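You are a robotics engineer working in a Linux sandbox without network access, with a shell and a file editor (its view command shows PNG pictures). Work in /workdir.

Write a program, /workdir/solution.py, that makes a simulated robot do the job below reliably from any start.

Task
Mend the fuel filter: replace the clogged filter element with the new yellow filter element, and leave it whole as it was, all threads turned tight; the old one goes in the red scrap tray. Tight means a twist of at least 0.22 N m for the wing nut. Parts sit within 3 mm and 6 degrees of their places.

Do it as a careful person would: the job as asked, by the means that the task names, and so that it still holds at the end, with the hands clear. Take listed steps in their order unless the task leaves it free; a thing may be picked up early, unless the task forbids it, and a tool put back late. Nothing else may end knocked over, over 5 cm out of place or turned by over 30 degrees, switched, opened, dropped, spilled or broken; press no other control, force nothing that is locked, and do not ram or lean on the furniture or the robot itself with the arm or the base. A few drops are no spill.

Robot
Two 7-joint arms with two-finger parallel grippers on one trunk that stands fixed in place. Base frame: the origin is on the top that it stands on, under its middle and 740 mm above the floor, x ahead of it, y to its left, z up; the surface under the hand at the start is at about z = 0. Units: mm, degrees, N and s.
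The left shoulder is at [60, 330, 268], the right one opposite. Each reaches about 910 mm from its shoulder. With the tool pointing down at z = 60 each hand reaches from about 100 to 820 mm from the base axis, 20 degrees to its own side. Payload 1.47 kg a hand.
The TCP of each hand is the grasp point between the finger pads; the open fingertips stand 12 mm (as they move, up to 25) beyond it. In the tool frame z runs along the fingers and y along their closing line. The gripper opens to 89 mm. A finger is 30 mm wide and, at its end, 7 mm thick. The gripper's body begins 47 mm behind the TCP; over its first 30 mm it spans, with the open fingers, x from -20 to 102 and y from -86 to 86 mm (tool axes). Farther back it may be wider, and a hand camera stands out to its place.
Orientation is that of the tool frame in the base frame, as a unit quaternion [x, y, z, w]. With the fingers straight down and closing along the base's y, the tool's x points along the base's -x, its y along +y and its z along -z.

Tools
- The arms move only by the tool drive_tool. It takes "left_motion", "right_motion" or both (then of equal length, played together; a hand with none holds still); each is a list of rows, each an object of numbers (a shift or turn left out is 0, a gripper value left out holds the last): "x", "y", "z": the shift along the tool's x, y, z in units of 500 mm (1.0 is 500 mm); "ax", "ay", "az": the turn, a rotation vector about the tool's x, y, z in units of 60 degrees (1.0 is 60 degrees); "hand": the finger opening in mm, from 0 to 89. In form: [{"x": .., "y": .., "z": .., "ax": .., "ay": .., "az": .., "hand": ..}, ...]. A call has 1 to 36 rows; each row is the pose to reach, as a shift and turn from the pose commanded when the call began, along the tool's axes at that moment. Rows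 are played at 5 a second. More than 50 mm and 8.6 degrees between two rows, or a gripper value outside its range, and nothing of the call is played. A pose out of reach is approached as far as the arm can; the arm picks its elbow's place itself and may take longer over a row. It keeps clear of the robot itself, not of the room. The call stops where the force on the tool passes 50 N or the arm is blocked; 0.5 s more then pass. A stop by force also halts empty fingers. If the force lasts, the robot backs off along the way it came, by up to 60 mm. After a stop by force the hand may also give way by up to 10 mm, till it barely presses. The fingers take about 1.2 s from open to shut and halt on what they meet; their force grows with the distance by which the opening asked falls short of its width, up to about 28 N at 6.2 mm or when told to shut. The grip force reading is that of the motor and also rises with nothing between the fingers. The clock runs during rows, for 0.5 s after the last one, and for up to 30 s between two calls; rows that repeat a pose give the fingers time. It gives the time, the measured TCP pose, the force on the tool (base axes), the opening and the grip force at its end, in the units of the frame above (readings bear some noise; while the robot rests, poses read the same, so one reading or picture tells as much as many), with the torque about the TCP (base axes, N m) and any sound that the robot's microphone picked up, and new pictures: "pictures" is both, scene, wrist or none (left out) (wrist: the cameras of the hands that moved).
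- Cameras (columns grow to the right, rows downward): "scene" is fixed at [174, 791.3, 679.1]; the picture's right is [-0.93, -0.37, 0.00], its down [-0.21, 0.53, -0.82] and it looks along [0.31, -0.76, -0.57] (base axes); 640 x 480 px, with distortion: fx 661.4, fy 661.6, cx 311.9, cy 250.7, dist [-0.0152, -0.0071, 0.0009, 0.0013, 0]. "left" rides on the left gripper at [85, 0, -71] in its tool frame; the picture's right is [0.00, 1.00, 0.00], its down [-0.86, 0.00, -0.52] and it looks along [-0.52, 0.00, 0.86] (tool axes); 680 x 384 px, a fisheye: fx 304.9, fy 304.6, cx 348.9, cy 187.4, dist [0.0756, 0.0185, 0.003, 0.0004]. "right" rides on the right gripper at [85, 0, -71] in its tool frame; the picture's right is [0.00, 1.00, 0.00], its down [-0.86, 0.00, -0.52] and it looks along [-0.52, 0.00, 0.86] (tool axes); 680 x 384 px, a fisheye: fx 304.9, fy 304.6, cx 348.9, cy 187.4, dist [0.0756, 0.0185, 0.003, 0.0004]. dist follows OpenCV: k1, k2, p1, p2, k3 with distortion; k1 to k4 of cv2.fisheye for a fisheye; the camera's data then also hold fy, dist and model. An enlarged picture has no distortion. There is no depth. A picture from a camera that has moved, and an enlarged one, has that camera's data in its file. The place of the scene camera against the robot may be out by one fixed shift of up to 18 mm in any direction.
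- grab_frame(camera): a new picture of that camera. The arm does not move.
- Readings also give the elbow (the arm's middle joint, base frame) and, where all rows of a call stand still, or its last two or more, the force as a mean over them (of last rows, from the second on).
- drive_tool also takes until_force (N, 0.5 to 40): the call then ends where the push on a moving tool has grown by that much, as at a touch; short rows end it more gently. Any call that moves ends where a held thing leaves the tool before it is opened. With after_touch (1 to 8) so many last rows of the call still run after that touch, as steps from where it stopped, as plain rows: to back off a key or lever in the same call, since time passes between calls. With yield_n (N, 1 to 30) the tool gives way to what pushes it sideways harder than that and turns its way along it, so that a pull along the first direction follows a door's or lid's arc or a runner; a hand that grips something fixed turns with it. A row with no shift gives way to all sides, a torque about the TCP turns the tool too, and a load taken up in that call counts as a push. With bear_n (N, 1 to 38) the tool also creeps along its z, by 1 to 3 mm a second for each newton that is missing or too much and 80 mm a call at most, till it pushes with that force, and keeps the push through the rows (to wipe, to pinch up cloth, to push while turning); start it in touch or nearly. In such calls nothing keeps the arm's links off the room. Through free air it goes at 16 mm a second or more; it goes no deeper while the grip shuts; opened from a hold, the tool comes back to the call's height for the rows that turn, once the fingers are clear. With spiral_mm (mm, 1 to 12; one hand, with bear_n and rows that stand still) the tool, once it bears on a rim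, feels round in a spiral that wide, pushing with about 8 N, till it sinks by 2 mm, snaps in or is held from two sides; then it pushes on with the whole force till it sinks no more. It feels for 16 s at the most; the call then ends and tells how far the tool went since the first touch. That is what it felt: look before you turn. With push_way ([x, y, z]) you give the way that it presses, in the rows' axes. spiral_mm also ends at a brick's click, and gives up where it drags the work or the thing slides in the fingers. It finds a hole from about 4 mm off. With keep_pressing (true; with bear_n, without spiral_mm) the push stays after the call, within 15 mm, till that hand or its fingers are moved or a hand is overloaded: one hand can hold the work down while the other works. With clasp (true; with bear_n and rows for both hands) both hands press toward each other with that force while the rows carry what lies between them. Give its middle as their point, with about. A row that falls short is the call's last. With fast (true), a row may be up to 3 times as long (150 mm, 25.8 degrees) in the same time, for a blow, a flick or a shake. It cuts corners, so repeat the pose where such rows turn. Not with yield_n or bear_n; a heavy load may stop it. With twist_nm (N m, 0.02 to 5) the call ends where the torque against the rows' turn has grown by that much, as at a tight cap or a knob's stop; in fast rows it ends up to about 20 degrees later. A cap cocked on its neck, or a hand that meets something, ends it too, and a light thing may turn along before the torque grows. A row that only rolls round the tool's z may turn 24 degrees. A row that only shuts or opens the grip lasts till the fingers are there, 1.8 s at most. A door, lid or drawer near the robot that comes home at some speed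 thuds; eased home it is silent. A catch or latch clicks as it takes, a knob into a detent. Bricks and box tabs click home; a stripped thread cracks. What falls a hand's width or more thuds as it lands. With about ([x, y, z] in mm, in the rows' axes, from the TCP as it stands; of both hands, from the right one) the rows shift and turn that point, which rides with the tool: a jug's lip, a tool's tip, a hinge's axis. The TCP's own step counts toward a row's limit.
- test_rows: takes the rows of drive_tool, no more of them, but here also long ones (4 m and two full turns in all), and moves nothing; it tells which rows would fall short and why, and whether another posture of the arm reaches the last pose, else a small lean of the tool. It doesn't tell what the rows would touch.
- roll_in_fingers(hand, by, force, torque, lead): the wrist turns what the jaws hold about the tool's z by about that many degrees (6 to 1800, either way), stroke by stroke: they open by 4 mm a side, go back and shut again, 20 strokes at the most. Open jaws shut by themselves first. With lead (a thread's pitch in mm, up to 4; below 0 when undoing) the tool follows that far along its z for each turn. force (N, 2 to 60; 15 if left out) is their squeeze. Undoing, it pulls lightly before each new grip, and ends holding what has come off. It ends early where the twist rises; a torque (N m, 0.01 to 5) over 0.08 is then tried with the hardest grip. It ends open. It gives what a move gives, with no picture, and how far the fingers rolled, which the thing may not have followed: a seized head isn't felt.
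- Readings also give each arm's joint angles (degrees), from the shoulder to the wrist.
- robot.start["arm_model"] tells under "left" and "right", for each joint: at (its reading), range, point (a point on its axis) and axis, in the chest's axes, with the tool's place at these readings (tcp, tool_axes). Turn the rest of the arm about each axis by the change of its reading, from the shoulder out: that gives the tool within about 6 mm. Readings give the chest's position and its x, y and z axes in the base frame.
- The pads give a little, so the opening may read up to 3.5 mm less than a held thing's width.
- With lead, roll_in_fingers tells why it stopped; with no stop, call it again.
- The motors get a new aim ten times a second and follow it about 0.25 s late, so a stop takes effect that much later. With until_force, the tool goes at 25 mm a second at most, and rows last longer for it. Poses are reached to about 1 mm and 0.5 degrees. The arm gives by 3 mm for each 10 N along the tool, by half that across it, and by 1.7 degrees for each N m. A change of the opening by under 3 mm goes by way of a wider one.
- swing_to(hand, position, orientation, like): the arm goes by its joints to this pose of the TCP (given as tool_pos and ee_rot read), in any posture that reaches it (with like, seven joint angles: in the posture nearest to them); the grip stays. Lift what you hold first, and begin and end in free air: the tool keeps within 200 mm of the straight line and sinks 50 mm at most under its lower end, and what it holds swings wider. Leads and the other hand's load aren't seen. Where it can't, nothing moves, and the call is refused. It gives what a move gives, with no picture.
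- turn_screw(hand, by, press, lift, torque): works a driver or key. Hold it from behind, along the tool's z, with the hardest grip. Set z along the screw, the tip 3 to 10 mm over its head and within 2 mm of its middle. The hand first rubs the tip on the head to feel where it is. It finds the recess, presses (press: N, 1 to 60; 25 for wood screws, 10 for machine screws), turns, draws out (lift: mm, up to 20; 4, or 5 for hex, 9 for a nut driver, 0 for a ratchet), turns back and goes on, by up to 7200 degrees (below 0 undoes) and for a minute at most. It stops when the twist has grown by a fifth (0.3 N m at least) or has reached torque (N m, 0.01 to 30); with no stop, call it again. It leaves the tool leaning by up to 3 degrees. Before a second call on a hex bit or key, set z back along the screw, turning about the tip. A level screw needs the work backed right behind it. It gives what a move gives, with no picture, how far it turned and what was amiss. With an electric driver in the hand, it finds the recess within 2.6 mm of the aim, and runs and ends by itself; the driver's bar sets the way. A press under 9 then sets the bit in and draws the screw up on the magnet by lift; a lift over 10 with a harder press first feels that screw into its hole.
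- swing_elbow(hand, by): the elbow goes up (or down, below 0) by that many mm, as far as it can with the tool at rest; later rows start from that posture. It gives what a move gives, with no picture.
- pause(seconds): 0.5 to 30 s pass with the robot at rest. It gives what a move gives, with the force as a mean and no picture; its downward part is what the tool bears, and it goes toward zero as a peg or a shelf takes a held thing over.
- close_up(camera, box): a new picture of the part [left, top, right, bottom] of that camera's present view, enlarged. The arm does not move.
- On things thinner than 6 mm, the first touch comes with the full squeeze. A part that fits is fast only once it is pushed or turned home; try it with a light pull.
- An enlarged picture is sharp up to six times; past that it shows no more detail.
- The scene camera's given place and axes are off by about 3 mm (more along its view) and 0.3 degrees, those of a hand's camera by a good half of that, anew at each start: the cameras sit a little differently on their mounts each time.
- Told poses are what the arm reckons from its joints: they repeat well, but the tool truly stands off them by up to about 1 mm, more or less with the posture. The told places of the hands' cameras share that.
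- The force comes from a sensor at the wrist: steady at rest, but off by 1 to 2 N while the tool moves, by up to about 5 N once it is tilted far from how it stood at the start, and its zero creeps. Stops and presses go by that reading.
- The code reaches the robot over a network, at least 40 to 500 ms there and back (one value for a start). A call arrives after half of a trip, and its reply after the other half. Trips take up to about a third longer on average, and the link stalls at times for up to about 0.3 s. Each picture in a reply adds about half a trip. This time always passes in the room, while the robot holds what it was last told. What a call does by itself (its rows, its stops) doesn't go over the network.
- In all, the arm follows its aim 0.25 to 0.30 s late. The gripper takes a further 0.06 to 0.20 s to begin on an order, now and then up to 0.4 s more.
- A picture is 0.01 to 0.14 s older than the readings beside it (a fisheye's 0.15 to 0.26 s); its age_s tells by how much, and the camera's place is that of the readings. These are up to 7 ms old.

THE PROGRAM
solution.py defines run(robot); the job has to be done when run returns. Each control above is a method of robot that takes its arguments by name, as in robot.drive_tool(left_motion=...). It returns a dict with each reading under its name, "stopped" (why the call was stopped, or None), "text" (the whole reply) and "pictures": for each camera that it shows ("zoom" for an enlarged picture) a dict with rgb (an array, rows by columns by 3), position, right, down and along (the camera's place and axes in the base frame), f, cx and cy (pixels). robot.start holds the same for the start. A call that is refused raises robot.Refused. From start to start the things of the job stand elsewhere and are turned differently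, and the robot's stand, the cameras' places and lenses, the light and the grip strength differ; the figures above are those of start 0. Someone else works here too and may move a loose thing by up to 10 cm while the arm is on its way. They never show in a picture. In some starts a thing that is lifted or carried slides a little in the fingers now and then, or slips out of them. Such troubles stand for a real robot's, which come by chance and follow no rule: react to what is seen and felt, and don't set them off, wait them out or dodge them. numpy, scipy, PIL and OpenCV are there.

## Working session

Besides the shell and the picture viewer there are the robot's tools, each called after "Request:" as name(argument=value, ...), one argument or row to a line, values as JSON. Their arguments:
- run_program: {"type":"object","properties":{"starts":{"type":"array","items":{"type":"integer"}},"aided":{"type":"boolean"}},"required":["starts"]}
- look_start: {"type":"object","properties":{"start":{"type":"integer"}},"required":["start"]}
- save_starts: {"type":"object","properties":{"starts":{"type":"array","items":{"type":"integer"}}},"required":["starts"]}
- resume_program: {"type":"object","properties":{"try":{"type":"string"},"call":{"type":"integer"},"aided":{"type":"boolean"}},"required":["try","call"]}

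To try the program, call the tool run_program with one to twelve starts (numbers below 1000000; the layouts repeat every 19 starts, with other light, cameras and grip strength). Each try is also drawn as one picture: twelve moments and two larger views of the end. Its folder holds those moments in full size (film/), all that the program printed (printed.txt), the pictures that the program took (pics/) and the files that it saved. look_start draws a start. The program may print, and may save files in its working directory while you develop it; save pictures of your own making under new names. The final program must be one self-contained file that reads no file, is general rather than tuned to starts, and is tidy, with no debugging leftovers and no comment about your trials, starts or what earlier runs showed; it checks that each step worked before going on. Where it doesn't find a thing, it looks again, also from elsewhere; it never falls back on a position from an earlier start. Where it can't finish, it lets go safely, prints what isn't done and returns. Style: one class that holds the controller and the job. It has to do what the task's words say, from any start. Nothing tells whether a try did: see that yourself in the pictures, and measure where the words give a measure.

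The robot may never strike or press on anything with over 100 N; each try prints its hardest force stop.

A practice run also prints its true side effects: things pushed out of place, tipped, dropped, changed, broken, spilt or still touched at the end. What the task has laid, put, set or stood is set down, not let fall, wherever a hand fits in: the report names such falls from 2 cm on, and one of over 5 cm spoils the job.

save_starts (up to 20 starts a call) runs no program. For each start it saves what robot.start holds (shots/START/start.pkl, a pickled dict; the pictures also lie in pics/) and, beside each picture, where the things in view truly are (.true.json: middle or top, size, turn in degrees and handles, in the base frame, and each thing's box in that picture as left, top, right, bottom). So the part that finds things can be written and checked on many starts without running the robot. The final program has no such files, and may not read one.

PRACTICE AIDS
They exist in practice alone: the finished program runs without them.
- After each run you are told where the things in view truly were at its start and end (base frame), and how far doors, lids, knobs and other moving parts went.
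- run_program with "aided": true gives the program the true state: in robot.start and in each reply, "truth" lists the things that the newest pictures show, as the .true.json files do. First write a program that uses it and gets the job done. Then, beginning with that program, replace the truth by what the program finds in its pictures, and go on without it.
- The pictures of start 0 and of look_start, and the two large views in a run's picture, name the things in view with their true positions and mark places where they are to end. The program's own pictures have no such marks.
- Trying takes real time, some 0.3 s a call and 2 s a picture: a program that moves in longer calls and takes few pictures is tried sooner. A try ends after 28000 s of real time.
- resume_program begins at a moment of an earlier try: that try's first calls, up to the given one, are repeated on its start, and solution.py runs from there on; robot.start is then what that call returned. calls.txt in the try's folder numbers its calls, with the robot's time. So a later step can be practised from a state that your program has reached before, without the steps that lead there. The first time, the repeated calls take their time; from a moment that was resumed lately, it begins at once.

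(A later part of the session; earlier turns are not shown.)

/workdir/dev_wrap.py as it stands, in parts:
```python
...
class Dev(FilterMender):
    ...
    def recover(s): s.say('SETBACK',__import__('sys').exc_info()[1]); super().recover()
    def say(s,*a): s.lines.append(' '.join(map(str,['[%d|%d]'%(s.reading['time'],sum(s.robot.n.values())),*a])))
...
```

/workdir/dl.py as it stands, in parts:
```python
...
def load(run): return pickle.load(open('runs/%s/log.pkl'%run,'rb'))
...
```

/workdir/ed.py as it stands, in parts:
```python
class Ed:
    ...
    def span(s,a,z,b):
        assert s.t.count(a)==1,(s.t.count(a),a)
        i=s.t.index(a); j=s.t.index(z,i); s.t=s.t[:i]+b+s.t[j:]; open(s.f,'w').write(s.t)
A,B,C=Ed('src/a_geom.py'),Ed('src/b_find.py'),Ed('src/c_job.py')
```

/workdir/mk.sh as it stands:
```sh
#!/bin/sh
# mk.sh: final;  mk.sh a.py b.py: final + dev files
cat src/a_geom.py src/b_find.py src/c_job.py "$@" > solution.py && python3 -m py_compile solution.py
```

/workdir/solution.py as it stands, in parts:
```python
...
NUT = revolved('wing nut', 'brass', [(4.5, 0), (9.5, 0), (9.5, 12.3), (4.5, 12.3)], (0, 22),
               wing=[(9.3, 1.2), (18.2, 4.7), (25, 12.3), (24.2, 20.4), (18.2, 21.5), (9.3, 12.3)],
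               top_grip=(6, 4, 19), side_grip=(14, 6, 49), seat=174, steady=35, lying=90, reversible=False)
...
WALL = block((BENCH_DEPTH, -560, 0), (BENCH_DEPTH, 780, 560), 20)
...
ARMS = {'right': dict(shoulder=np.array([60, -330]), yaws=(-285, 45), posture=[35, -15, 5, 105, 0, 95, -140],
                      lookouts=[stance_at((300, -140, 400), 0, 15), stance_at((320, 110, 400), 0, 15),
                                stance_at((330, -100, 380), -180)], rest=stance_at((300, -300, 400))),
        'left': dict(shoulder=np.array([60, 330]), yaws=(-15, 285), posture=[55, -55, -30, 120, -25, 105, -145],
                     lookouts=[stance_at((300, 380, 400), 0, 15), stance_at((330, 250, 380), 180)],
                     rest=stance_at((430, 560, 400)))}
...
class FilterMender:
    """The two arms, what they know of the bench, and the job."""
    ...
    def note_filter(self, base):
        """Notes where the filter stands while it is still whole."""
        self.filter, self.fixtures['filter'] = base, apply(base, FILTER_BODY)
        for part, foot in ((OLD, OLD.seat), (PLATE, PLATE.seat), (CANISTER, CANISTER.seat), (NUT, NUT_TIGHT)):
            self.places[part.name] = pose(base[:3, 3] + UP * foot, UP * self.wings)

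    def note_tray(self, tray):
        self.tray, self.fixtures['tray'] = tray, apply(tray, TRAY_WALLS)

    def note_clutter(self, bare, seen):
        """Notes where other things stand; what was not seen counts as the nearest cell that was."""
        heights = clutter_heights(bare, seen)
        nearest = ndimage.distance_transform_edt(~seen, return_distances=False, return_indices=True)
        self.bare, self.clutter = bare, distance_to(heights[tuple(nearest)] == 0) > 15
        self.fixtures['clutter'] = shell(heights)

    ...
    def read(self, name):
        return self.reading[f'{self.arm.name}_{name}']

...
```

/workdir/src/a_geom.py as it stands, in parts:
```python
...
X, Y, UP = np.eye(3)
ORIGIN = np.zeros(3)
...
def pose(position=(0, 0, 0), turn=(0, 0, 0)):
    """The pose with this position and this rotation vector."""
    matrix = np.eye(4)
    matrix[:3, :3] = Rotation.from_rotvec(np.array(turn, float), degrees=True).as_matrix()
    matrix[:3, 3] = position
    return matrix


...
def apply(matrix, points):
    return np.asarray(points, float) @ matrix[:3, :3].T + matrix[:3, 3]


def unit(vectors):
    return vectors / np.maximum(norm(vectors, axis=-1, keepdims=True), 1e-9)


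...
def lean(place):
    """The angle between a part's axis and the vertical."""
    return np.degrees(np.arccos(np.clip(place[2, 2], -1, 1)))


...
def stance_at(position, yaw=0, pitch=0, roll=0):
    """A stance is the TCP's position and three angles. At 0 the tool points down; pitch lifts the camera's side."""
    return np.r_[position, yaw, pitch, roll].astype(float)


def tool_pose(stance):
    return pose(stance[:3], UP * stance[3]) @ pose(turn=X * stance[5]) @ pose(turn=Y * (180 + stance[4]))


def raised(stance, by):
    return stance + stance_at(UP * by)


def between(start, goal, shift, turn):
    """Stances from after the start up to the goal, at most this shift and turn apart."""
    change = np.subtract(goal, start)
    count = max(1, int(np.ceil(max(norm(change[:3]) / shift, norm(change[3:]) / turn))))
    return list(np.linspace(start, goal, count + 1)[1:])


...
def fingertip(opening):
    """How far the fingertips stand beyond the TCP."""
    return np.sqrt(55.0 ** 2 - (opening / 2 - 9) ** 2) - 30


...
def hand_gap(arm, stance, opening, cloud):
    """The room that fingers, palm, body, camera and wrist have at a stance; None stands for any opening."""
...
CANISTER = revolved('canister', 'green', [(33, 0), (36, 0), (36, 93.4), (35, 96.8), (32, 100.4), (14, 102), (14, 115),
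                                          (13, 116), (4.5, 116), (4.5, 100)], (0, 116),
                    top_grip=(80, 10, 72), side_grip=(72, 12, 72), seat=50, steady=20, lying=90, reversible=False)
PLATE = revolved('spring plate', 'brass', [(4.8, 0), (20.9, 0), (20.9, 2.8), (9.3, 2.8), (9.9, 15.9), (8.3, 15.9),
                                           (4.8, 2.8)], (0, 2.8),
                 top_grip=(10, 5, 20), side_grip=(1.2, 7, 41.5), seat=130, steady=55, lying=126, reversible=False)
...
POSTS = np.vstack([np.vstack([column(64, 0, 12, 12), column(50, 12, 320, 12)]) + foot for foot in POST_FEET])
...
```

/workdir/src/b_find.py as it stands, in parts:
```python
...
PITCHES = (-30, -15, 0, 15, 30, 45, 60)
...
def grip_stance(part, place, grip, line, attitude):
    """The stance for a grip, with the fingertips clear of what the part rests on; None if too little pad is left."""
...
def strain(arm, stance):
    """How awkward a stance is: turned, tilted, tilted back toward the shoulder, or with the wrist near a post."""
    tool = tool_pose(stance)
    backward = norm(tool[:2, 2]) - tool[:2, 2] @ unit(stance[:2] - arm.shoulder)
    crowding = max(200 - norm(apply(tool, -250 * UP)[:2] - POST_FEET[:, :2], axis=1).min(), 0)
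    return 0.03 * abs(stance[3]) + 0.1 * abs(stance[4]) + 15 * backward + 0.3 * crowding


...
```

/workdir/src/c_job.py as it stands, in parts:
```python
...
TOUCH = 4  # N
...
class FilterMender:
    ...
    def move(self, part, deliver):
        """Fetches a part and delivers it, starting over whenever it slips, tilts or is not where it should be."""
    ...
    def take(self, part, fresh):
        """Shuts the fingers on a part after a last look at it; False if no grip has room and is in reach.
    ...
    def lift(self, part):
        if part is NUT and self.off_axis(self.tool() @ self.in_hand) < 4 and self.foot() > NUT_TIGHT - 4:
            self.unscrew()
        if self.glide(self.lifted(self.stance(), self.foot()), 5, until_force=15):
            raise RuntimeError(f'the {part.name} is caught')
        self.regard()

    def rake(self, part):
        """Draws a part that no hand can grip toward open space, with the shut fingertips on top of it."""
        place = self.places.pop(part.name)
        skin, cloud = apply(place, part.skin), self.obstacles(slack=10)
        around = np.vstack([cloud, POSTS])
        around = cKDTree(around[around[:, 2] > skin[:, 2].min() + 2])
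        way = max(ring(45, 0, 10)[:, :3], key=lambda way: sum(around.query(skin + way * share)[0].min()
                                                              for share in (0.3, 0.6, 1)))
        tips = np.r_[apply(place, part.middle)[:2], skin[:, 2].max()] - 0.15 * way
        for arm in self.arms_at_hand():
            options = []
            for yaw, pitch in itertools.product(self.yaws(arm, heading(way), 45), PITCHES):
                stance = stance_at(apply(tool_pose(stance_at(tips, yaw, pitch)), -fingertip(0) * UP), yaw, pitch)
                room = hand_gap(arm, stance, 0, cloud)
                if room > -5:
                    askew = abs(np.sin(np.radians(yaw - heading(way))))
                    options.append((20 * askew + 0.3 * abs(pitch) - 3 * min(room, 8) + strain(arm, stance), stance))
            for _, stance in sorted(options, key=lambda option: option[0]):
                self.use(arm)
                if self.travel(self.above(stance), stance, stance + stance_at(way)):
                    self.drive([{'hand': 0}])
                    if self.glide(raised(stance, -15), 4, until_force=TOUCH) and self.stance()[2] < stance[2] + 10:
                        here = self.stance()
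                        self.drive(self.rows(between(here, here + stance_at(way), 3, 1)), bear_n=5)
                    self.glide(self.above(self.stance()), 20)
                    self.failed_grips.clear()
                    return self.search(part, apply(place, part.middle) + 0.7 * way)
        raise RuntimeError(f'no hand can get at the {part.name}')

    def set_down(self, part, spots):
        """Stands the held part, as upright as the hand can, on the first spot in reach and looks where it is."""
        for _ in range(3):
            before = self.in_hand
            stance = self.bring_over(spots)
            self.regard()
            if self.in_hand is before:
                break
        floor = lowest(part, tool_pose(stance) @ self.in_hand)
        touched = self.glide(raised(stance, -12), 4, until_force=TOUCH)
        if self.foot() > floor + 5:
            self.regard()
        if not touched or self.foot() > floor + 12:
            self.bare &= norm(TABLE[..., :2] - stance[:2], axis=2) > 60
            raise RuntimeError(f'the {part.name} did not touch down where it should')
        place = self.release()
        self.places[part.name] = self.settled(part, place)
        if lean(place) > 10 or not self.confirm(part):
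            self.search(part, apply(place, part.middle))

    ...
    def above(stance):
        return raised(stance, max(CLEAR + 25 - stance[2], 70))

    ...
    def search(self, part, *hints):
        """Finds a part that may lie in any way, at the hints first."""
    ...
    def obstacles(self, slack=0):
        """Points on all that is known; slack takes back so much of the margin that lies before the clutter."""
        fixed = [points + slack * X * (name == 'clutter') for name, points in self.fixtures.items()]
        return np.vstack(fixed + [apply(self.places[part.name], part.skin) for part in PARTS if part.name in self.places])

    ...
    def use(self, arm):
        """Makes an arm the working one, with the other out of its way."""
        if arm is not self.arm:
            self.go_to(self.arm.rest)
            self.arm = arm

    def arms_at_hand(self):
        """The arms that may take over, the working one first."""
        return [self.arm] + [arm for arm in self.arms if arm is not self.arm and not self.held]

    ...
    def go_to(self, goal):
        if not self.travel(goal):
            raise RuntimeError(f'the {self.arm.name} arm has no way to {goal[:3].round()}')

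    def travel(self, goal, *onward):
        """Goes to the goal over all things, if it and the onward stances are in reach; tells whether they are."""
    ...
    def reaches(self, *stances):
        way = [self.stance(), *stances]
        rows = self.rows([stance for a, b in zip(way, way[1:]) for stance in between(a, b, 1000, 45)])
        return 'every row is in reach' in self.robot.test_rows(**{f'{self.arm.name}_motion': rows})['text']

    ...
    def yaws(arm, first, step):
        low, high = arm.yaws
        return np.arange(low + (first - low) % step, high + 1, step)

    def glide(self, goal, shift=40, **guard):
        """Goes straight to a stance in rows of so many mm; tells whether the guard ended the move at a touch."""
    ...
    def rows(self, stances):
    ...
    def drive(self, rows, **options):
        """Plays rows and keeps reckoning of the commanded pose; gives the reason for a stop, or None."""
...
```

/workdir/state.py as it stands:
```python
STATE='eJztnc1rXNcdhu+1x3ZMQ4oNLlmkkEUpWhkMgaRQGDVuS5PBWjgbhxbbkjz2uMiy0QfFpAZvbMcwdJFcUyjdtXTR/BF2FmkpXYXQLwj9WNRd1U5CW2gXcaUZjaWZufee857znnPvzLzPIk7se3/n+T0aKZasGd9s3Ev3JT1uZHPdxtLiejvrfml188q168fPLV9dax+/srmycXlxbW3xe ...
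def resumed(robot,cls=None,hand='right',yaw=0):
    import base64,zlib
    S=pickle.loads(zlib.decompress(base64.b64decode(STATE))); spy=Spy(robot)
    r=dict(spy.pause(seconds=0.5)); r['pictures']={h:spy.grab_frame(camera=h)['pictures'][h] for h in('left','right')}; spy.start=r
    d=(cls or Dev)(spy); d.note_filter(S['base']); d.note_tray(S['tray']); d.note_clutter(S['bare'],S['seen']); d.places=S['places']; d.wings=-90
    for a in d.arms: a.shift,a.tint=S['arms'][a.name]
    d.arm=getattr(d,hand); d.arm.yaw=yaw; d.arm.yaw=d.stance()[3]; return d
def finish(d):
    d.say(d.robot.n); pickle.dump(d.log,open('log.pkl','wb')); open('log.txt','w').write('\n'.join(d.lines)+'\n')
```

```bash
cd /workdir && ls runs/024_start1002 runs/024_start1002/film | head -40; cat t23.py; cat dl.py | head -60; sed -n 1,30p runs/024_start1002/log.txt | cut -c1-200; cat ed.py
```

```text
runs/024_start1002:
calls.txt
film
film.png
log.pkl
log.txt
pics
printed.txt
solution.py

runs/024_start1002/film:
00_207s.png
01_244s.png
02_309s.png
03_362s.png
04_446s.png
05_524s.png
06_646s.png
07_769s.png
08_952s.png
09_1121s.png
10_1381s.png
11_1595s.png
from dl import *
ims=[]
for spec in sys.argv[1:]:
    r,a,b=spec.split(':')
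    for e in load(r):
        if float(a)<=e['time']<=float(b):
            v=V(e); ims.append(txt(cv2.resize(v.rgb[:,:,::-1],None,fx=1,fy=1).copy(),'%s %d %s'%(r[-4:],e['time'],e['tag'])))
mont(ims,4,380)
import pickle,time,sys,glob
import os
for f in ('a_geom','b_find'):
    if os.path.exists('src/%s.py'%f): exec(open('src/%s.py'%f).read())
PART={'wing nut':NUT,'filter canister':CANISTER,'spring plate':PLATE,'clogged filter element':OLD,'yellow filter element':NEW}
X,Y,Z=np.eye(3)
def load(run): return pickle.load(open('runs/%s/log.pkl'%run,'rb'))
def V(e,shift=np.zeros(3)):
    p=dict(e['pic']); p['position']=np.array(p['position'],float)
    if p['rgb'].ndim<3: p['rgb']=cv2.imdecode(p['rgb'],1)
    return make_view(p,e['tool'],e['w'],shift)
def tp(o): return pose([*o['centre'][:2],o['foot_top_z'][0]],UP*o['yaw'])
def draw(part,place,v,col=(0,0,255),im=None,k=1):
    if im is None: im=cv2.resize(v.rgb[:,:,::-1],None,fx=k,fy=k,interpolation=cv2.INTER_CUBIC).copy()
    e=contours(part,apply(inv(place),v.eye)); P=apply(place,e[:,:3]); P=P[shows(v,P)]
    for u in project(v,P): cv2.circle(im,tuple(np.rint((u*k+(k-1)/2)*8).astype(int)),9,col,-1,cv2.LINE_AA,3)
    return im
def txt(im,t): cv2.putText(im,t,(5,22),0,0.7,(0,255,255),2); return im
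def mont(ims,cols,sz=None,name='view/a.jpg'):
    sz=sz or ims[0].shape[1]; out=[]
    ims=[cv2.resize(i,None,fx=sz/i.shape[1],fy=sz/i.shape[1],interpolation=cv2.INTER_AREA) for i in ims]
    for i in range(0,len(ims),cols):
        r=ims[i:i+cols]; o=np.zeros((max(x.shape[0] for x in r),sz*cols,3),np.uint8)
        for j,x in enumerate(r): o[:x.shape[0],j*sz:j*sz+x.shape[1]]=x[:,:sz]
        out.append(o)
    cv2.imwrite(name,np.vstack(out),[cv2.IMWRITE_JPEG_QUALITY,90])
R13=['013_start%d'%s for s in (1,7,9,10,11,15,16,18)]
def calib(st,part=None,verbose=False,z=0):
    part=part or NUT
    P=pose([0,0,z])@tp(st[0]['truth']['wing nut']); A=[];b=[];qs=[]
    for e in st:
        v=V(e); Q,q=fit(part,P,[v],[3*X,3*Y],[3*Z]); qs.append(round(q,2)); d=apply(Q,part.middle+UP*2)-v.eye
        M=(np.eye(3)-np.outer(d/d[2],UP))@v.tool[:3,:3]; A.append(np.c_[np.eye(2),-M[:2]]); b.append(Q[:2,3])
    A=np.vstack(A); b=np.concatenate(b); x=np.linalg.lstsq(A,b,rcond=None)[0]
    if verbose: print('F',(x[:2]-P[:2,3]).round(2),'c',x[2:].round(2),'res',(A@x-b).round(1),qs)
    return x[:2],x[2:]
def VV(e):
    v=V(e,e['shift']); v.colours=colour_maps(v,e['tint']); return v
BY={p.name:p for p in PARTS}
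import json
def pic_view(f,opening=89,tint=None):
    j=json.load(open(f[:-3]+'json')); j['rgb']=cv2.imread(f)[:,:,::-1].copy(); j['position']=np.array(j['position'])
    Rc=np.array([j['right'],j['down'],j['along']]).T; Rt=np.array([[0,1,0],[-0.855,0,-0.518],[-0.518,0,0.855]]).T
    T=np.eye(4); T[:3,:3]=Rc@Rt.T; T[:3,3]=j['position']-T[:3,:3]@[85,0,-71]
    v=make_view(j,T,opening,np.zeros(3)); v.tint=table_tint(v) if tint is None else tint; v.colours=colour_maps(v,v.tint); return v
def survey_views(run):
    fs=[f for f in sorted(glob.glob('runs/%s/pics/*.png'%run)) if '000_' not in f and 'zoom' not in f][:4]
    a=pic_view(fs[0],0); b=pic_view(fs[1],89,a.tint); c=pic_view(fs[2],0); d=pic_view(fs[3],89,c.tint); return [a,b,c,d]
[218|13]   examine right [353.0, -178.0, 10.0] ([352.8, -178.4, 9.5], 0.0, 91) ([353.0, -178.0, 9.0], -7.0, 90, -132.0)
[218|13] grip wing nut right False 89
[218|13] RAKE ([352.8, -178.4, 9.5], 0.0, 91)
[242|19]   raked None [ 384. -154.   42.   38.    0.    0.]
[254|30]   examine right [377.0, -159.0, 9.0] ([372.0, -164.6, 9.5], 0.0, 91) ([372.0, -164.0, 9.0], -7.0, 90, -131.0)
[268|33] grip wing nut right [374.0, -167.0, 23.0, -222.0, 0.0, 0.0] 49
[296|49]   over [460.0, -250.0, 25.0, -90.0, 60.0, 0.0] [18, 30, -35, 130, 74, 83, -160]
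[300|52]   touch foot 0.7 [-2.0, 0.0, 1.0]
[314|64]   examine right [460.0, -240.0, 15.0] ([460.4, -245.5, 10.8], 0.0, 0) ([460.0, -245.0, 11.0], 0.0, 0, -15.0)
[323|66] grip wing nut right [460.0, -245.0, 27.0, -15.0, 0.0, 0.0] 19
[346|79] DROP wing nut [ 455. -211.  213.   15.  -18.   -0.]
[349|81] SETBACK None
[367|98]   examine right [548.0, -204.0, 18.0] ([550.8, -202.3, 10.8], 0.0, 0) ([551.0, -202.0, 11.0], 0.0, 0, 19.0)
[378|100] grip wing nut right [551.0, -202.0, 27.0, 18.0, 0.0, 0.0] 19
[402|113] DROP wing nut [ 460. -239.  200.  -56.   -4.    0.]
[406|115] SETBACK None
[423|132]   examine right [484.0, -276.0, 18.0] ([485.6, -277.2, 10.8], 0.0, 180) ([486.0, -277.0, 11.0], 0.0, 180, 122.0)
[437|135] grip wing nut right [482.0, -280.0, 26.0, 33.0, -15.0, 0.0] 49
[463|151]   over [460.0, -254.0, 25.0, -90.0, 60.0, 0.0] [92, -67, -112, 136, -8, 40, -104]
[467|154]   touch foot 7.1 [-2.0, 0.0, 1.0]
[473|157] SWING [76.1, -56.7, -66.4, 122.8, 7.3, 67.6, -77.0]
[487|168]   examine right [460.0, -239.0, 17.0] ([460.5, -226.9, 8.5], 0.0, 129) ([460.0, -226.0, 9.0], -6.0, 129, -5.0)
[501|172] grip wing nut right [461.0, -223.0, 28.0, -94.0, -30.0, 0.0] 49
[519|184]   over [455.0, -188.0, 27.0, -120.0, 9.0, 0.0] [6, 7, 12, 145, 13, 22, -54]
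[523|187]   touch foot -0.4 [-1.0, 0.0, 1.0]
[537|199]   examine right [460.0, -179.0, 9.0] ([462.8, -181.5, 9.7], 0.0, 89) ([463.0, -181.0, 9.0], -7.0, 90, -30.0)
[549|201] grip wing nut right [464.0, -179.0, 23.0, -120.0, 0.0, 0.0] 49
[569|215]   over [460.0, -251.0, 25.0, -90.0, 60.0, 0.0] [-24, 25, 9, 131, 61, 66, -153]
[573|218]   touch foot 1.8 [-1.0, 0.0, 1.0]
[588|230]   examine right [461.0, -240.0, 16.0] ([458.5, -243.9, 10.8], 0.0, 0) ([458.0, -243.0, 11.0], 0.0, 0, 17.0)
class Ed:
    def __init__(s,f): s.f=f; s.t=open(f).read()
    def __call__(s,a,b):
        assert s.t.count(a)==1,(s.t.count(a),a)
        s.t=s.t.replace(a,b); open(s.f,'w').write(s.t)
    def span(s,a,z,b):
        assert s.t.count(a)==1,(s.t.count(a),a)
        i=s.t.index(a); j=s.t.index(z,i); s.t=s.t[:i]+b+s.t[j:]; open(s.f,'w').write(s.t)
A,B,C=Ed('src/a_geom.py'),Ed('src/b_find.py'),Ed('src/c_job.py')
```

```bash
cd /workdir && rm -f view/a.jpg; sed -n 30,48p runs/024_start1002/log.txt | cut -c1-200; python3 t23.py 024_start1002:1180:1230 024_start1002:1365:1410 024_start1002:1455:1490; grep -n "call 63[0-9]\|^63[0-9]" runs/024_start1002/calls.txt | head -3
```

```text
[588|230]   examine right [461.0, -240.0, 16.0] ([458.5, -243.9, 10.8], 0.0, 0) ([458.0, -243.0, 11.0], 0.0, 0, 17.0)
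[603|233] grip wing nut right [458.0, -244.0, 27.0, 17.0, 0.0, 0.0] 19
[625|245] SWING [86.9, -29.2, -55.3, 104.4, -23.7, 93.0, -163.4]
[630|248] DROP wing nut [ 454. -146.  195.  -29.  -24.    0.]
[633|250] SETBACK None
[651|267]   examine right [524.0, -188.0, 18.0] ([527.7, -188.6, 10.8], 0.0, 0) ([527.0, -188.0, 11.0], 0.0, 0, -17.0)
[661|268] SWING [-49.8, 46.4, 107.8, 85.9, -45.7, 105.4, -175.2]
[667|271] grip wing nut right [528.0, -189.0, 27.0, -17.0, 0.0, 0.0] 19
[689|284] DROP wing nut [ 458. -209.  197.  -31.   -9.    0.]
[692|286] SETBACK None
[712|303]   examine right [552.0, -308.0, 18.0] ([552.1, -303.8, 9.6], 0.0, 90) ([552.0, -304.0, 9.0], -7.0, 90, 153.0)
[712|303] grip wing nut right False 19
[712|303] RAKE ([552.1, -303.8, 9.6], 0.0, 90)
[722|304] SWING [-32.9, 83.5, 146.0, 80.0, -92.7, 146.2, -175.4]
[743|312]   raked None [ 553. -267.   27.  -90.  -15.   -0.]
[759|326]   examine right [552.0, -272.0, 10.0] ([551.3, -304.5, 9.5], 0.0, 90) ([551.0, -304.0, 9.0], -7.0, 90, 155.0)
[759|326] grip wing nut right False 19
[759|326] RAKE ([551.3, -304.5, 9.5], 0.0, 90)
[788|334]   raked None [ 552. -268.   28.  -90.  -15.   -0.]
630:630 1175.5 s drive_tool
631:631 1175.9 s test_rows
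632:632 1177.3 s drive_tool
```

View /workdir/view/a.jpg

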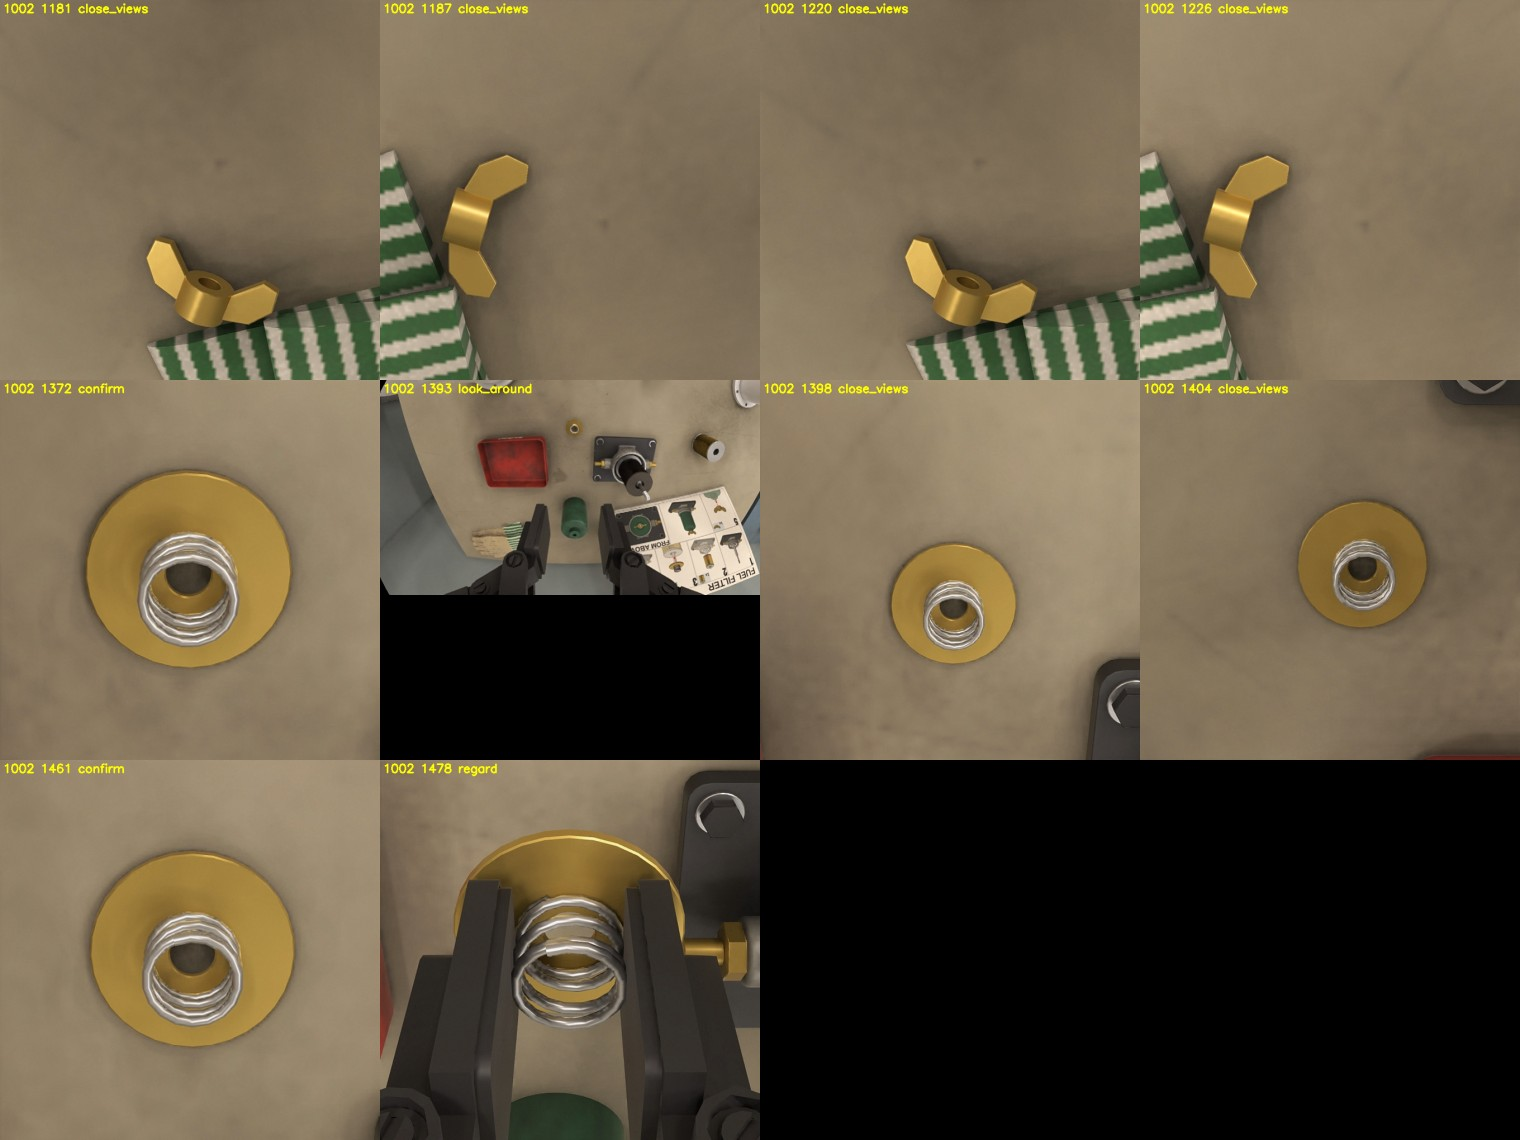

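```bash
cd /workdir && cp -r src src_024 && cat > e1.py <<'EOF'
from ed import *
C.span('''    def rake(self, part):''','''    def set_down(self, part, spots):''','''    def rake(self, part):
        """Shifts a part that no hand can grip toward open space with the shut fingertips."""
        place = self.places.pop(part.name)
        for arm in self.arms_at_hand():
            for _, stance, way in self.strokes(part, place, arm)[:30]:
                self.use(arm)
                if self.travel(self.above(stance), stance, stance + stance_at(way)):
                    self.failed_grips.append(stance)
                    self.drive([{'hand': 0}])
                    if self.glide(raised(stance, -15), 4, until_force=TOUCH) and self.stance()[2] < stance[2] + 10:
                        here = self.stance()
                        self.drive(self.rows(between(here, here + stance_at(way), 3, 1)), bear_n=5)
                    self.glide(self.above(self.stance()), 20)
                    return self.search(part, apply(place, part.middle) + 30 * unit(way))
        raise RuntimeError(f'no hand can get at the {part.name}')

    def strokes(self, part, place, arm):
        """Strokes that draw a part by its top or push it from behind, best first: (cost, stance, way)."""
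        skin, middle, cloud = apply(place, part.skin), apply(place, part.middle), self.obstacles(slack=10)
        floor, top = skin[:, 2].min(), skin[:, 2].max()
        around = cKDTree(np.vstack([cloud[cloud[:, 2] > floor + 2], POSTS]))
        found = []
        for turn in range(0, 360, 30):
            ahead = apply(pose(turn=UP * turn), X)
            gain = np.mean([min(around.query(skin + far * ahead)[0].min(), 50) for far in (15, 30, 45)])
            behind = ((middle - skin) @ ahead).max() + 20
            starts = (7, top, 45, cloud), (behind, floor + 1, 65, np.vstack([cloud, skin]))
            for (back, z, length, near), yaw, pitch in itertools.product(starts, self.yaws(arm, turn, 90), PITCHES):
                tool = tool_pose(stance_at((*(middle - back * ahead)[:2], z), yaw, pitch))
                stance = stance_at(apply(tool, -fingertip(0) * UP) + 15 * abs(tool[2, 0]) * UP, yaw, pitch)
                room = hand_gap(arm, stance, 0, near)
                if room > -5:
                    repeats = sum(norm(stance[:3] - other[:3]) < 20 for other in self.failed_grips)
                    cost = 60 * repeats + 0.3 * abs(pitch) - 2 * gain - 3 * min(room, 8) + strain(arm, stance)
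                    found.append((cost, stance, length * ahead))
        return sorted(found, key=lambda option: option[0])

''')
EOF
python3 e1.py; awk '$2>700 && $2<725' runs/024_start1002/calls.txt; cat mkstate.py
```

```text
415 701.5 s drive_tool
416 703.2 s drive_tool
417 704.4 s pause
418 704.5 s close_up
419 704.8 s test_rows
420 709.9 s drive_tool
421 710.8 s drive_tool
422 712.0 s pause
423 712.1 s close_up
424 722.2 s drive_tool
# usage: mkstate.py run time  -> state.py (dev only)
from dl import *
import base64,zlib
L=load(sys.argv[1]); t=float(sys.argv[2]); vs=[VV(e) for e in L[:4]]
e=[e for e in L if e['time']<=t][-1]; first=[x for x in L if x['tag']=='confirm'][0]
base=find_filter(vs); base[:2,3]=first['places']['canister'][:2,3]
known=[apply(base,FILTER_BODY),POSTS]+[apply(P,BY[n].skin) for n,P in first['places'].items()]
tray=next(t for t in (find_tray(v,np.vstack(known)) for v in vs[::-1]) if t is not None); known=np.vstack(known+[apply(tray,TRAY_BLOCK)])
bare,seen=np.any([bare_and_seen(v,known) for v in vs],axis=0)
arms={h:[(x['shift'],x['tint']) for x in L if x['hand']==h][-1] for h in('left','right')}
S=dict(base=base,tray=tray,bare=bare,seen=seen,places=e['places'],arms=arms)
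open('state.py','w').write('STATE=%r\n'%base64.b64encode(zlib.compress(pickle.dumps(S))).decode()+'''
def resumed(robot,cls=None,hand='right',yaw=0):
    import base64,zlib
    S=pickle.loads(zlib.decompress(base64.b64decode(STATE))); spy=Spy(robot)
    r=dict(spy.pause(seconds=0.5)); r['pictures']={h:spy.grab_frame(camera=h)['pictures'][h] for h in('left','right')}; spy.start=r
    d=(cls or Dev)(spy); d.note_filter(S['base']); d.note_tray(S['tray']); d.note_clutter(S['bare'],S['seen']); d.places=S['places']; d.wings=-90
    for a in d.arms: a.shift,a.tint=S['arms'][a.name]
    d.arm=getattr(d,hand); d.arm.yaw=yaw; d.arm.yaw=d.stance()[3]; return d
def finish(d):
    d.say(d.robot.n); pickle.dump(d.log,open('log.pkl','wb')); open('log.txt','w').write('\\n'.join(d.lines)+'\\n')
''')
print(e['places'].keys())
```

```bash
cd /workdir && ./mk.sh dev_wrap.py state.py && cat > t24.py <<'EOF'
import time,pickle,zlib,base64
exec(open('solution.py').read())
S=pickle.loads(zlib.decompress(base64.b64decode(STATE)))
d=FilterMender.__new__(FilterMender); d.fixtures={'wall':WALL}; d.wings=-90; d.places={}; d.failed_grips=[]
d.note_filter(S['base']); d.note_tray(S['tray']); d.note_clutter(S['bare'],S['seen']); d.places=S['places']
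L=pickle.load(open('runs/024_start1002/log.pkl','rb'))
arm=SimpleNamespace(name='right',**ARMS['right'])
d.places.pop('wing nut',None)
for t,P in ((712,pose((552,-304,9.5),UP*153)@pose(turn=X*90)@pose(-NUT.middle)),(0,pose((353,-178,9.5),UP*-132)@pose(turn=X*90)@pose(-NUT.middle))):
    d.failed_grips=[]
    for k in range(4):
        t0=time.time(); s=d.strokes(NUT,P,arm); print(len(s),round(time.time()-t0,1),round(s[0][0]),s[0][1].round(),s[0][2].round()); d.failed_grips.append(s[0][1])
    print()
EOF
python3 t24.py
```

```text
252 7.4 -95 [ 540. -311.   48.    0.  -30.    0.] [ 0. 45.  0.]
252 7.6 -72 [ 531. -328.   28.  -30.  -15.    0.] [33. 56.  0.]
252 7.5 -59 [ 559. -298.   46.  -90.  -15.    0.] [-45.   0.   0.]
252 7.6 -57 [ 552. -326.   30.  -90.  -30.    0.] [ 0. 65.  0.]

469 7.3 -108 [ 347. -182.   43.   30.    0.    0.] [39. 22.  0.]
469 7.3 -90 [ 310. -196.   28.  -60.  -15.    0.] [56. 32.  0.]
469 7.4 -84 [ 381. -194.   25.  -30.    0.    0.] [-56.  32.   0.]
469 7.2 -69 [ 370. -188.   48.  -30.   30.    0.] [-39.  22.   0.]
```

```bash
cd /workdir && cat > e1.py <<'EOF'
from ed import *
C("self.stance()[2] < stance[2] + 10:","self.stance()[2] < stance[2] + 6:")
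C("(behind, floor + 1, 65,","(behind, floor + 1, 60,")
EOF
python3 e1.py; cat > y5.py <<'EOF'
def run(robot):
    d=resumed(robot,yaw=-90)
    try:
        d.search(NUT,np.array([552,-304,10.]))
        try: d.move(NUT,d.park); d.say('PARKED')
        except Exception as e: d.say('FAILED',repr(e)); d.recover()
        d.move(CANISTER,d.park); d.move(PLATE,d.park)
        g0=d.grips
        for k,(p0,p1) in enumerate(((-30,110),(-30,125),(-30,100))):
            def grips(part,arm,upright):
                d.grips=g0; out=[]
                for yaw in (0,-180,-90):
                    st=grip_stance(part,d.places[part.name],part.side_grip,X,stance_at(ORIGIN,yaw,p0))
                    if st is not None and hand_gap(arm,st,60,d.obstacles())>1: out.append((0,st,41.5,d.places[part.name]))
                return out
            d.grips=grips
            if not d.take(PLATE,True): d.say('no take'); continue
            d.lift(PLATE); d.go_to(stance_at((330,-170,300),-90,0)); d.glide(stance_at((330,-170,300),-90,60))
            for yaw in(-90,-60,-120):
                if d.reaches(stance_at((330,-150,260),yaw,p1)): d.glide(stance_at((330,-150,260),yaw,p1)); break
            d.say('DROP',d.stance().round(),lean(d.tool()@d.in_hand)); d.drive([{'hand':70}]); d.glide(stance_at((330,-170,320),-90,0)) if setattr(d,'held',None) is None else 0
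            try: d.move(PLATE,d.park); d.say('PARKED')
            except Exception as e: d.say('FAILED',repr(e)); d.recover()
    except Exception: traceback.print_exc()
    finish(d)
EOF
./mk.sh dev_wrap.py state.py y5.py
```

```text
(no output)
```

Request:
resume_program(
  try="024_start1002",
  call=423,
  aided=true,
)

```text
start 1002: the program ran to its end; ended at 1779 s after 541 calls; force stops 6, the hardest at 58 N; side effects: none; picture: runs/025_start1002/film.png
truly, at the start (base frame, mm): yellow filter element middle [245.0, 202.0, 36.0], turned -141.0 degrees; filter canister middle [305.0, -20.0, 108.0], turned -90.0 degrees; wing nut middle [305.0, -20.0, 177.0], turned -90.0 degrees; red scrap tray top [305.0, -305.0, 4.0], turned -90.0 degrees; leaflet middle [526.0, 183.0, 133.0], turned -78.0 degrees; scrap tray middle [305.0, -305.0, 18.0], turned -90.0 degrees
truly, at the end (base frame, mm): yellow filter element middle [245.0, 202.0, 36.0], turned -141.0 degrees; spring plate middle [328.0, -70.0, 19.0], turned 166.0 degrees; filter canister middle [340.0, 150.0, 58.0], turned -90.0 degrees; wing nut middle [460.0, -179.0, 11.0], turned 173.0 degrees; clogged filter element middle [306.0, -20.0, 94.0], turned -83.0 degrees; red scrap tray top [305.0, -305.0, 4.0], turned -90.0 degrees; scrap tray middle [305.0, -305.0, 18.0], turned -90.0 degrees; leaflet middle [526.0, 183.0, 133.0], turned -78.0 degrees
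Trying again: the spring plate is caught.
Trying again: the fingers missed the spring plate.
Trying again: the fingers missed the spring plate.
Trying again: the right arm stopped short (stopped in row 2 (right hand): the force on the tool passed its limit at 58 N (the readings are from after the stop); the commanded pose is now the measured one).
```

```bash
cd /workdir; cut -c1-200 runs/025_start1002/log.txt; cat runs/025_start1002/printed.txt | tail -5 | cut -c1-200
```

```text
[715|4] SWING [-34.7, 82.5, 144.0, 80.3, -90.3, 144.1, -175.6]
[732|15]   examine right [552.0, -304.0, 10.0] ([552.3, -304.1, 9.6], 0.0, 89) ([552.0, -304.0, 9.0], -7.0, 90, 153.0)
[732|15] grip wing nut right False 89
[732|15] RAKE ([552.3, -304.1, 9.6], 0.0, 89)
[747|16] SWING [-64.7, 55.8, 122.5, 98.3, -48.7, 110.9, -172.8]
[767|24]   raked None [ 549. -267.   34.    0.  -30.   -0.]
[781|36]   examine right [552.0, -274.0, 10.0] ([563.4, -284.6, 9.5], 0.0, 90) ([563.0, -285.0, 9.0], -7.0, 90, 151.0)
[781|36] grip wing nut right False 89
[781|36] RAKE ([563.4, -284.6, 9.5], 0.0, 90)
[813|44]   raked None [ 560. -248.   43.   -0.  -15.   -0.]
[828|56]   examine right [563.0, -255.0, 10.0] ([568.1, -241.7, 9.5], 0.0, 90) ([567.0, -241.0, 9.0], -7.0, 90, 148.0)
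[837|57] SWING [-39.1, 69.0, 124.9, 76.5, -73.2, 127.0, -175.2]
[845|60] grip wing nut right [570.0, -239.0, 23.0, -122.0, 0.0, 0.0] 49
[868|76]   over [460.0, -251.0, 25.0, -90.0, 60.0, 0.0] [-20, 25, 4, 131, 62, 67, -154]
[872|79]   touch foot 0.9 [-1.0, -0.0, 1.0]
[887|91]   examine right [460.0, -241.0, 15.0] ([459.0, -245.4, 10.8], 0.0, 0) ([459.0, -245.0, 11.0], 0.0, 0, 160.0)
[900|93] grip wing nut right [459.0, -245.0, 27.0, -19.0, 0.0, 0.0] 19
[922|106]   over [460.0, -180.0, 27.0, 0.0, 0.0, 0.0] [-2, -2, 22, 133, 1, 50, -160]
[932|110]   touch foot 0.1 [-0.0, -0.0, -0.0]
[937|114] PARKED
[942|118] grip canister right [305.0, -20.0, 138.0, 0.0, 0.0, 0.0] 72
[964|131]   over [340.0, 150.0, 88.0, 0.0, 0.0, 0.0] [22, 22, 44, 97, -17, 67, -109]
[973|135]   touch foot 0.2 [0.0, -0.0, -3.0]
[981|142] grip spring plate right [305.0, -20.0, 160.0, 0.0, 0.0, 0.0] 20
[993|149]   touch foot 169.2 [-0.0, -0.0, -0.0]
[993|149] SETBACK the spring plate is caught
[995|151]   touch foot 169.2 [-0.0, -1.0, -0.0]
[1008|163]   examine right [305.0, -20.0, 147.0] ([304.5, -20.1, 138.0], 130.1, 0) ([304.0, -20.0, 139.0], 130.0, 0, -90.0)
[1013|165] grip spring plate right [305.0, -20.0, 160.0, 0.0, 0.0, 0.0] 20
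[1030|177]   over [250.0, -150.0, 30.0, 0.0, 0.0, 0.0] [52, -39, -9, 162, -6, 56, -131]
[1040|181]   touch foot -0.7 [-0.0, 0.0, -1.0]
[1053|190] grip spring plate left [250.0, -150.0, 30.0, -0.0, 0.0, 0.0] 20
[1078|204]   short ['left hand out of reach, approached as far as the arm can: row 2 (row 2: joint 7 at its end (1 is at the shoulder); short by 1.0 mm and 4.0 degrees)']
[1078|207] DROP [ 330. -170.  298.  -90.   10.   -0.] 9.56752266503076
[1083|210]   short ['left hand out of reach, approached as far as the arm can: row 2 (row 2: joint 7 at its end (1 is at the shoulder); short by 13.0 mm and 0.0 degrees)']
[1084|211]   short ['left hand out of reach, approached as far as the arm can: row 1 (row 1: joint 7 at its end (1 is at the shoulder); short by 11.0 mm and 0.0 degrees)']
[1085|212]   short ['left hand out of reach, approached as far as the arm can: row 1 (row 1: joint 7 at its end (1 is at the shoulder); short by 9.0 mm and 0.0 degrees)']
[1085|212] SWING [26.5, 69.9, 125.1, 60.3, -87.6, 129.7, -175.2]
[1103|228]   examine left [364.0, -76.0, 15.0] ([350.5, -75.7, 23.6], 10.0, 17) ([350.0, -74.0, 24.0], 7.0, 16, 160.0)
[1124|235] grip spring plate right [356.0, -79.0, 37.0, -195.0, -15.0, 0.0] 41.5
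[1136|242] SETBACK the fingers missed the spring plate
[1154|259]   examine right [360.0, -80.0, 15.0] ([350.0, -73.7, 23.3], 10.0, 16) ([350.0, -73.0, 23.0], 8.0, 15, 154.0)
[1165|262] grip spring plate right [355.0, -76.0, 37.0, -195.0, -15.0, 0.0] 41.5
[1177|269] SETBACK the fingers missed the spring plate
[1196|286]   examine right [360.0, -76.0, 15.0] ([347.6, -73.0, 23.0], 10.0, 15) ([347.0, -73.0, 23.0], 8.0, 14, 147.0)
[1196|286] grip spring plate right False 41.5
[1196|286] RAKE ([347.6, -73.0, 23.0], 10.0, 15)
[1228|292]   raked stopped in row 15 (right hand): the force on the tool passed its limit at 51 N (the readings are from after the stop); the commanded pose is now the measured one [ 337.  -68.   52. 
[1240|303]   examine right [322.0, -58.0, 23.0] ([338.3, -64.7, 18.0], 10.0, 0) ([338.0, -65.0, 19.0], 10.0, 0, 146.0)
[1240|303] grip spring plate right False 41.5
[1240|303] RAKE ([338.3, -64.7, 18.0], 10.0, 0)
[1273|309]   raked None [ 354.  -65.   38. -181.  -11.   -1.]
[1274|310]   stop stopped in row 2 (right hand): the force on the tool passed  [ 354.  -63.   41. -181.  -10.   -1.] 0.0
[1274|310] SETBACK the right arm stopped short (stopped in row 2 (right hand): the force on the tool passed its limit at 58 N (the readings are from after the stop); the commanded pose is now the meas
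[1294|328]   examine right [340.0, -96.0, 15.0] ([325.9, -93.2, 18.0], 10.0, 0) ([326.0, -93.0, 19.0], 10.0, 0, 175.0)
[1294|328] grip spring plate right False 41.5
[1294|328] RAKE ([325.9, -93.2, 18.0], 10.0, 0)
[1328|335]   raked stopped in row 17 (right hand): the force on the tool passed its limit at 51 N (the readings are from after the stop); the commanded pose is now the measured one [ 326. -113.   25. 
[1354|352]   examine right [326.0, -63.0, 18.0] ([327.7, -79.5, 18.0], 10.0, 0) ([328.0, -79.0, 19.0], 10.0, 0, 169.0)
[1354|352] grip spring plate right False 41.5
[1354|352] RAKE ([327.7, -79.5, 18.0], 10.0, 0)
[1384|359]   raked stopped in row 13 (right hand): the force on the tool passed its limit at 54 N (the readings are from after the stop); the commanded pose is now the measured one [ 341. -113.   29. 
[1398|370]   examine right [313.0, -54.0, 18.0] ([327.9, -79.6, 18.0], 10.0, 0) ([328.0, -79.0, 19.0], 10.0, 0, 169.0)
[1398|370] grip spring plate right False 41.5
[1398|370] RAKE ([327.9, -79.6, 18.0], 10.0, 0)
[1425|377]   raked stopped in row 11 (right hand): the force on the tool passed its limit at 55 N (the readings are from after the stop); the commanded pose is now the measured one [333. -82.  52. -32
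[1438|389]   examine right [302.0, -65.0, 18.0] ([327.9, -78.3, 18.0], 10.0, 0) ([328.0, -78.0, 19.0], 10.0, 0, 169.0)
[1438|389] grip spring plate right False 41.5
[1438|389] RAKE ([327.9, -78.3, 18.0], 10.0, 0)
[1477|407]   examine right [302.0, -93.0, 18.0] ([328.1, -78.8, 18.0], 10.0, 0) ([328.0, -78.0, 19.0], 10.0, 0, 169.0)
[1477|407] grip spring plate right False 41.5
[1477|407] RAKE ([328.1, -78.8, 18.0], 10.0, 0)
[1507|415]   raked stopped in row 17 (right hand): the force on the tool passed its limit at 57 N (the readings are from after the stop); the commanded pose is now the measured one [ 346.  -88.   42. 
[1526|430]   examine right [302.0, -64.0, 18.0] ([328.6, -75.3, 18.2], 10.0, 178) ([328.0, -76.0, 19.0], 10.0, 0, 164.0)
[1526|430] grip spring plate right False 41.5
[1526|430] RAKE ([328.6, -75.3, 18.2], 10.0, 178)
[1572|441]   raked None [342. -98.  38. -60.  60.   0.]
[1586|453]   examine right [314.0, -49.0, 18.0] ([328.1, -70.6, 18.0], 10.0, 0) ([328.0, -70.0, 19.0], 10.0, 0, 166.0)
[1586|453] grip spring plate right False 41.5
[1586|453] RAKE ([328.1, -70.6, 18.0], 10.0, 0)
[1623|471]   examine right [354.0, -56.0, 18.0] ([328.5, -70.5, 18.0], 10.0, 0) ([328.0, -70.0, 19.0], 10.0, 0, 166.0)
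[1623|471] grip spring plate right False 41.5
[1623|471] RAKE ([328.5, -70.5, 18.0], 10.0, 0)
[1666|492]   examine right [359.0, -70.0, 18.0] ([328.2, -70.7, 18.0], 10.0, 0) ([328.0, -70.0, 19.0], 10.0, 0, 166.0)
[1666|492] grip spring plate right False 41.5
[1666|492] RAKE ([328.2, -70.7, 18.0], 10.0, 0)
[1715|516]   examine right [343.0, -45.0, 18.0] ([328.4, -70.4, 18.0], 10.0, 0) ([328.0, -70.0, 19.0], 10.0, 0, 166.0)
[1715|516] grip spring plate right False 41.5
[1715|516] RAKE ([328.4, -70.4, 18.0], 10.0, 0)
[1752|526] SWING [84.9, -81.6, -30.4, 154.2, -40.9, 59.7, 13.1]
[1771|538]   examine right [343.0, -44.0, 18.0] ([328.4, -70.7, 18.0], 10.0, 0) ([328.0, -70.0, 19.0], 10.0, 0, 166.0)
[1771|538] FAILED RuntimeError('the spring plate could not be brought to its place')
[1771|538] SETBACK the spring plate could not be brought to its place
[1778|541] grip spring plate right False 41.5
[1778|541] no take
[1778|541] grip spring plate right False 41.5
[1778|541] no take
[1778|541] {'pause': 70, 'grab_frame': 6, 'drive_tool': 322, 'swing_to': 5, 'test_rows': 78, 'close_up': 60}
Trying again: the spring plate is caught.
Trying again: the fingers missed the spring plate.
Trying again: the fingers missed the spring plate.
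Trying again: the right arm stopped short (stopped in row 2 (right hand): the force on the tool passed its limit at 58 N (the readings are from after the stop); the commanded pose is now the measured 
```

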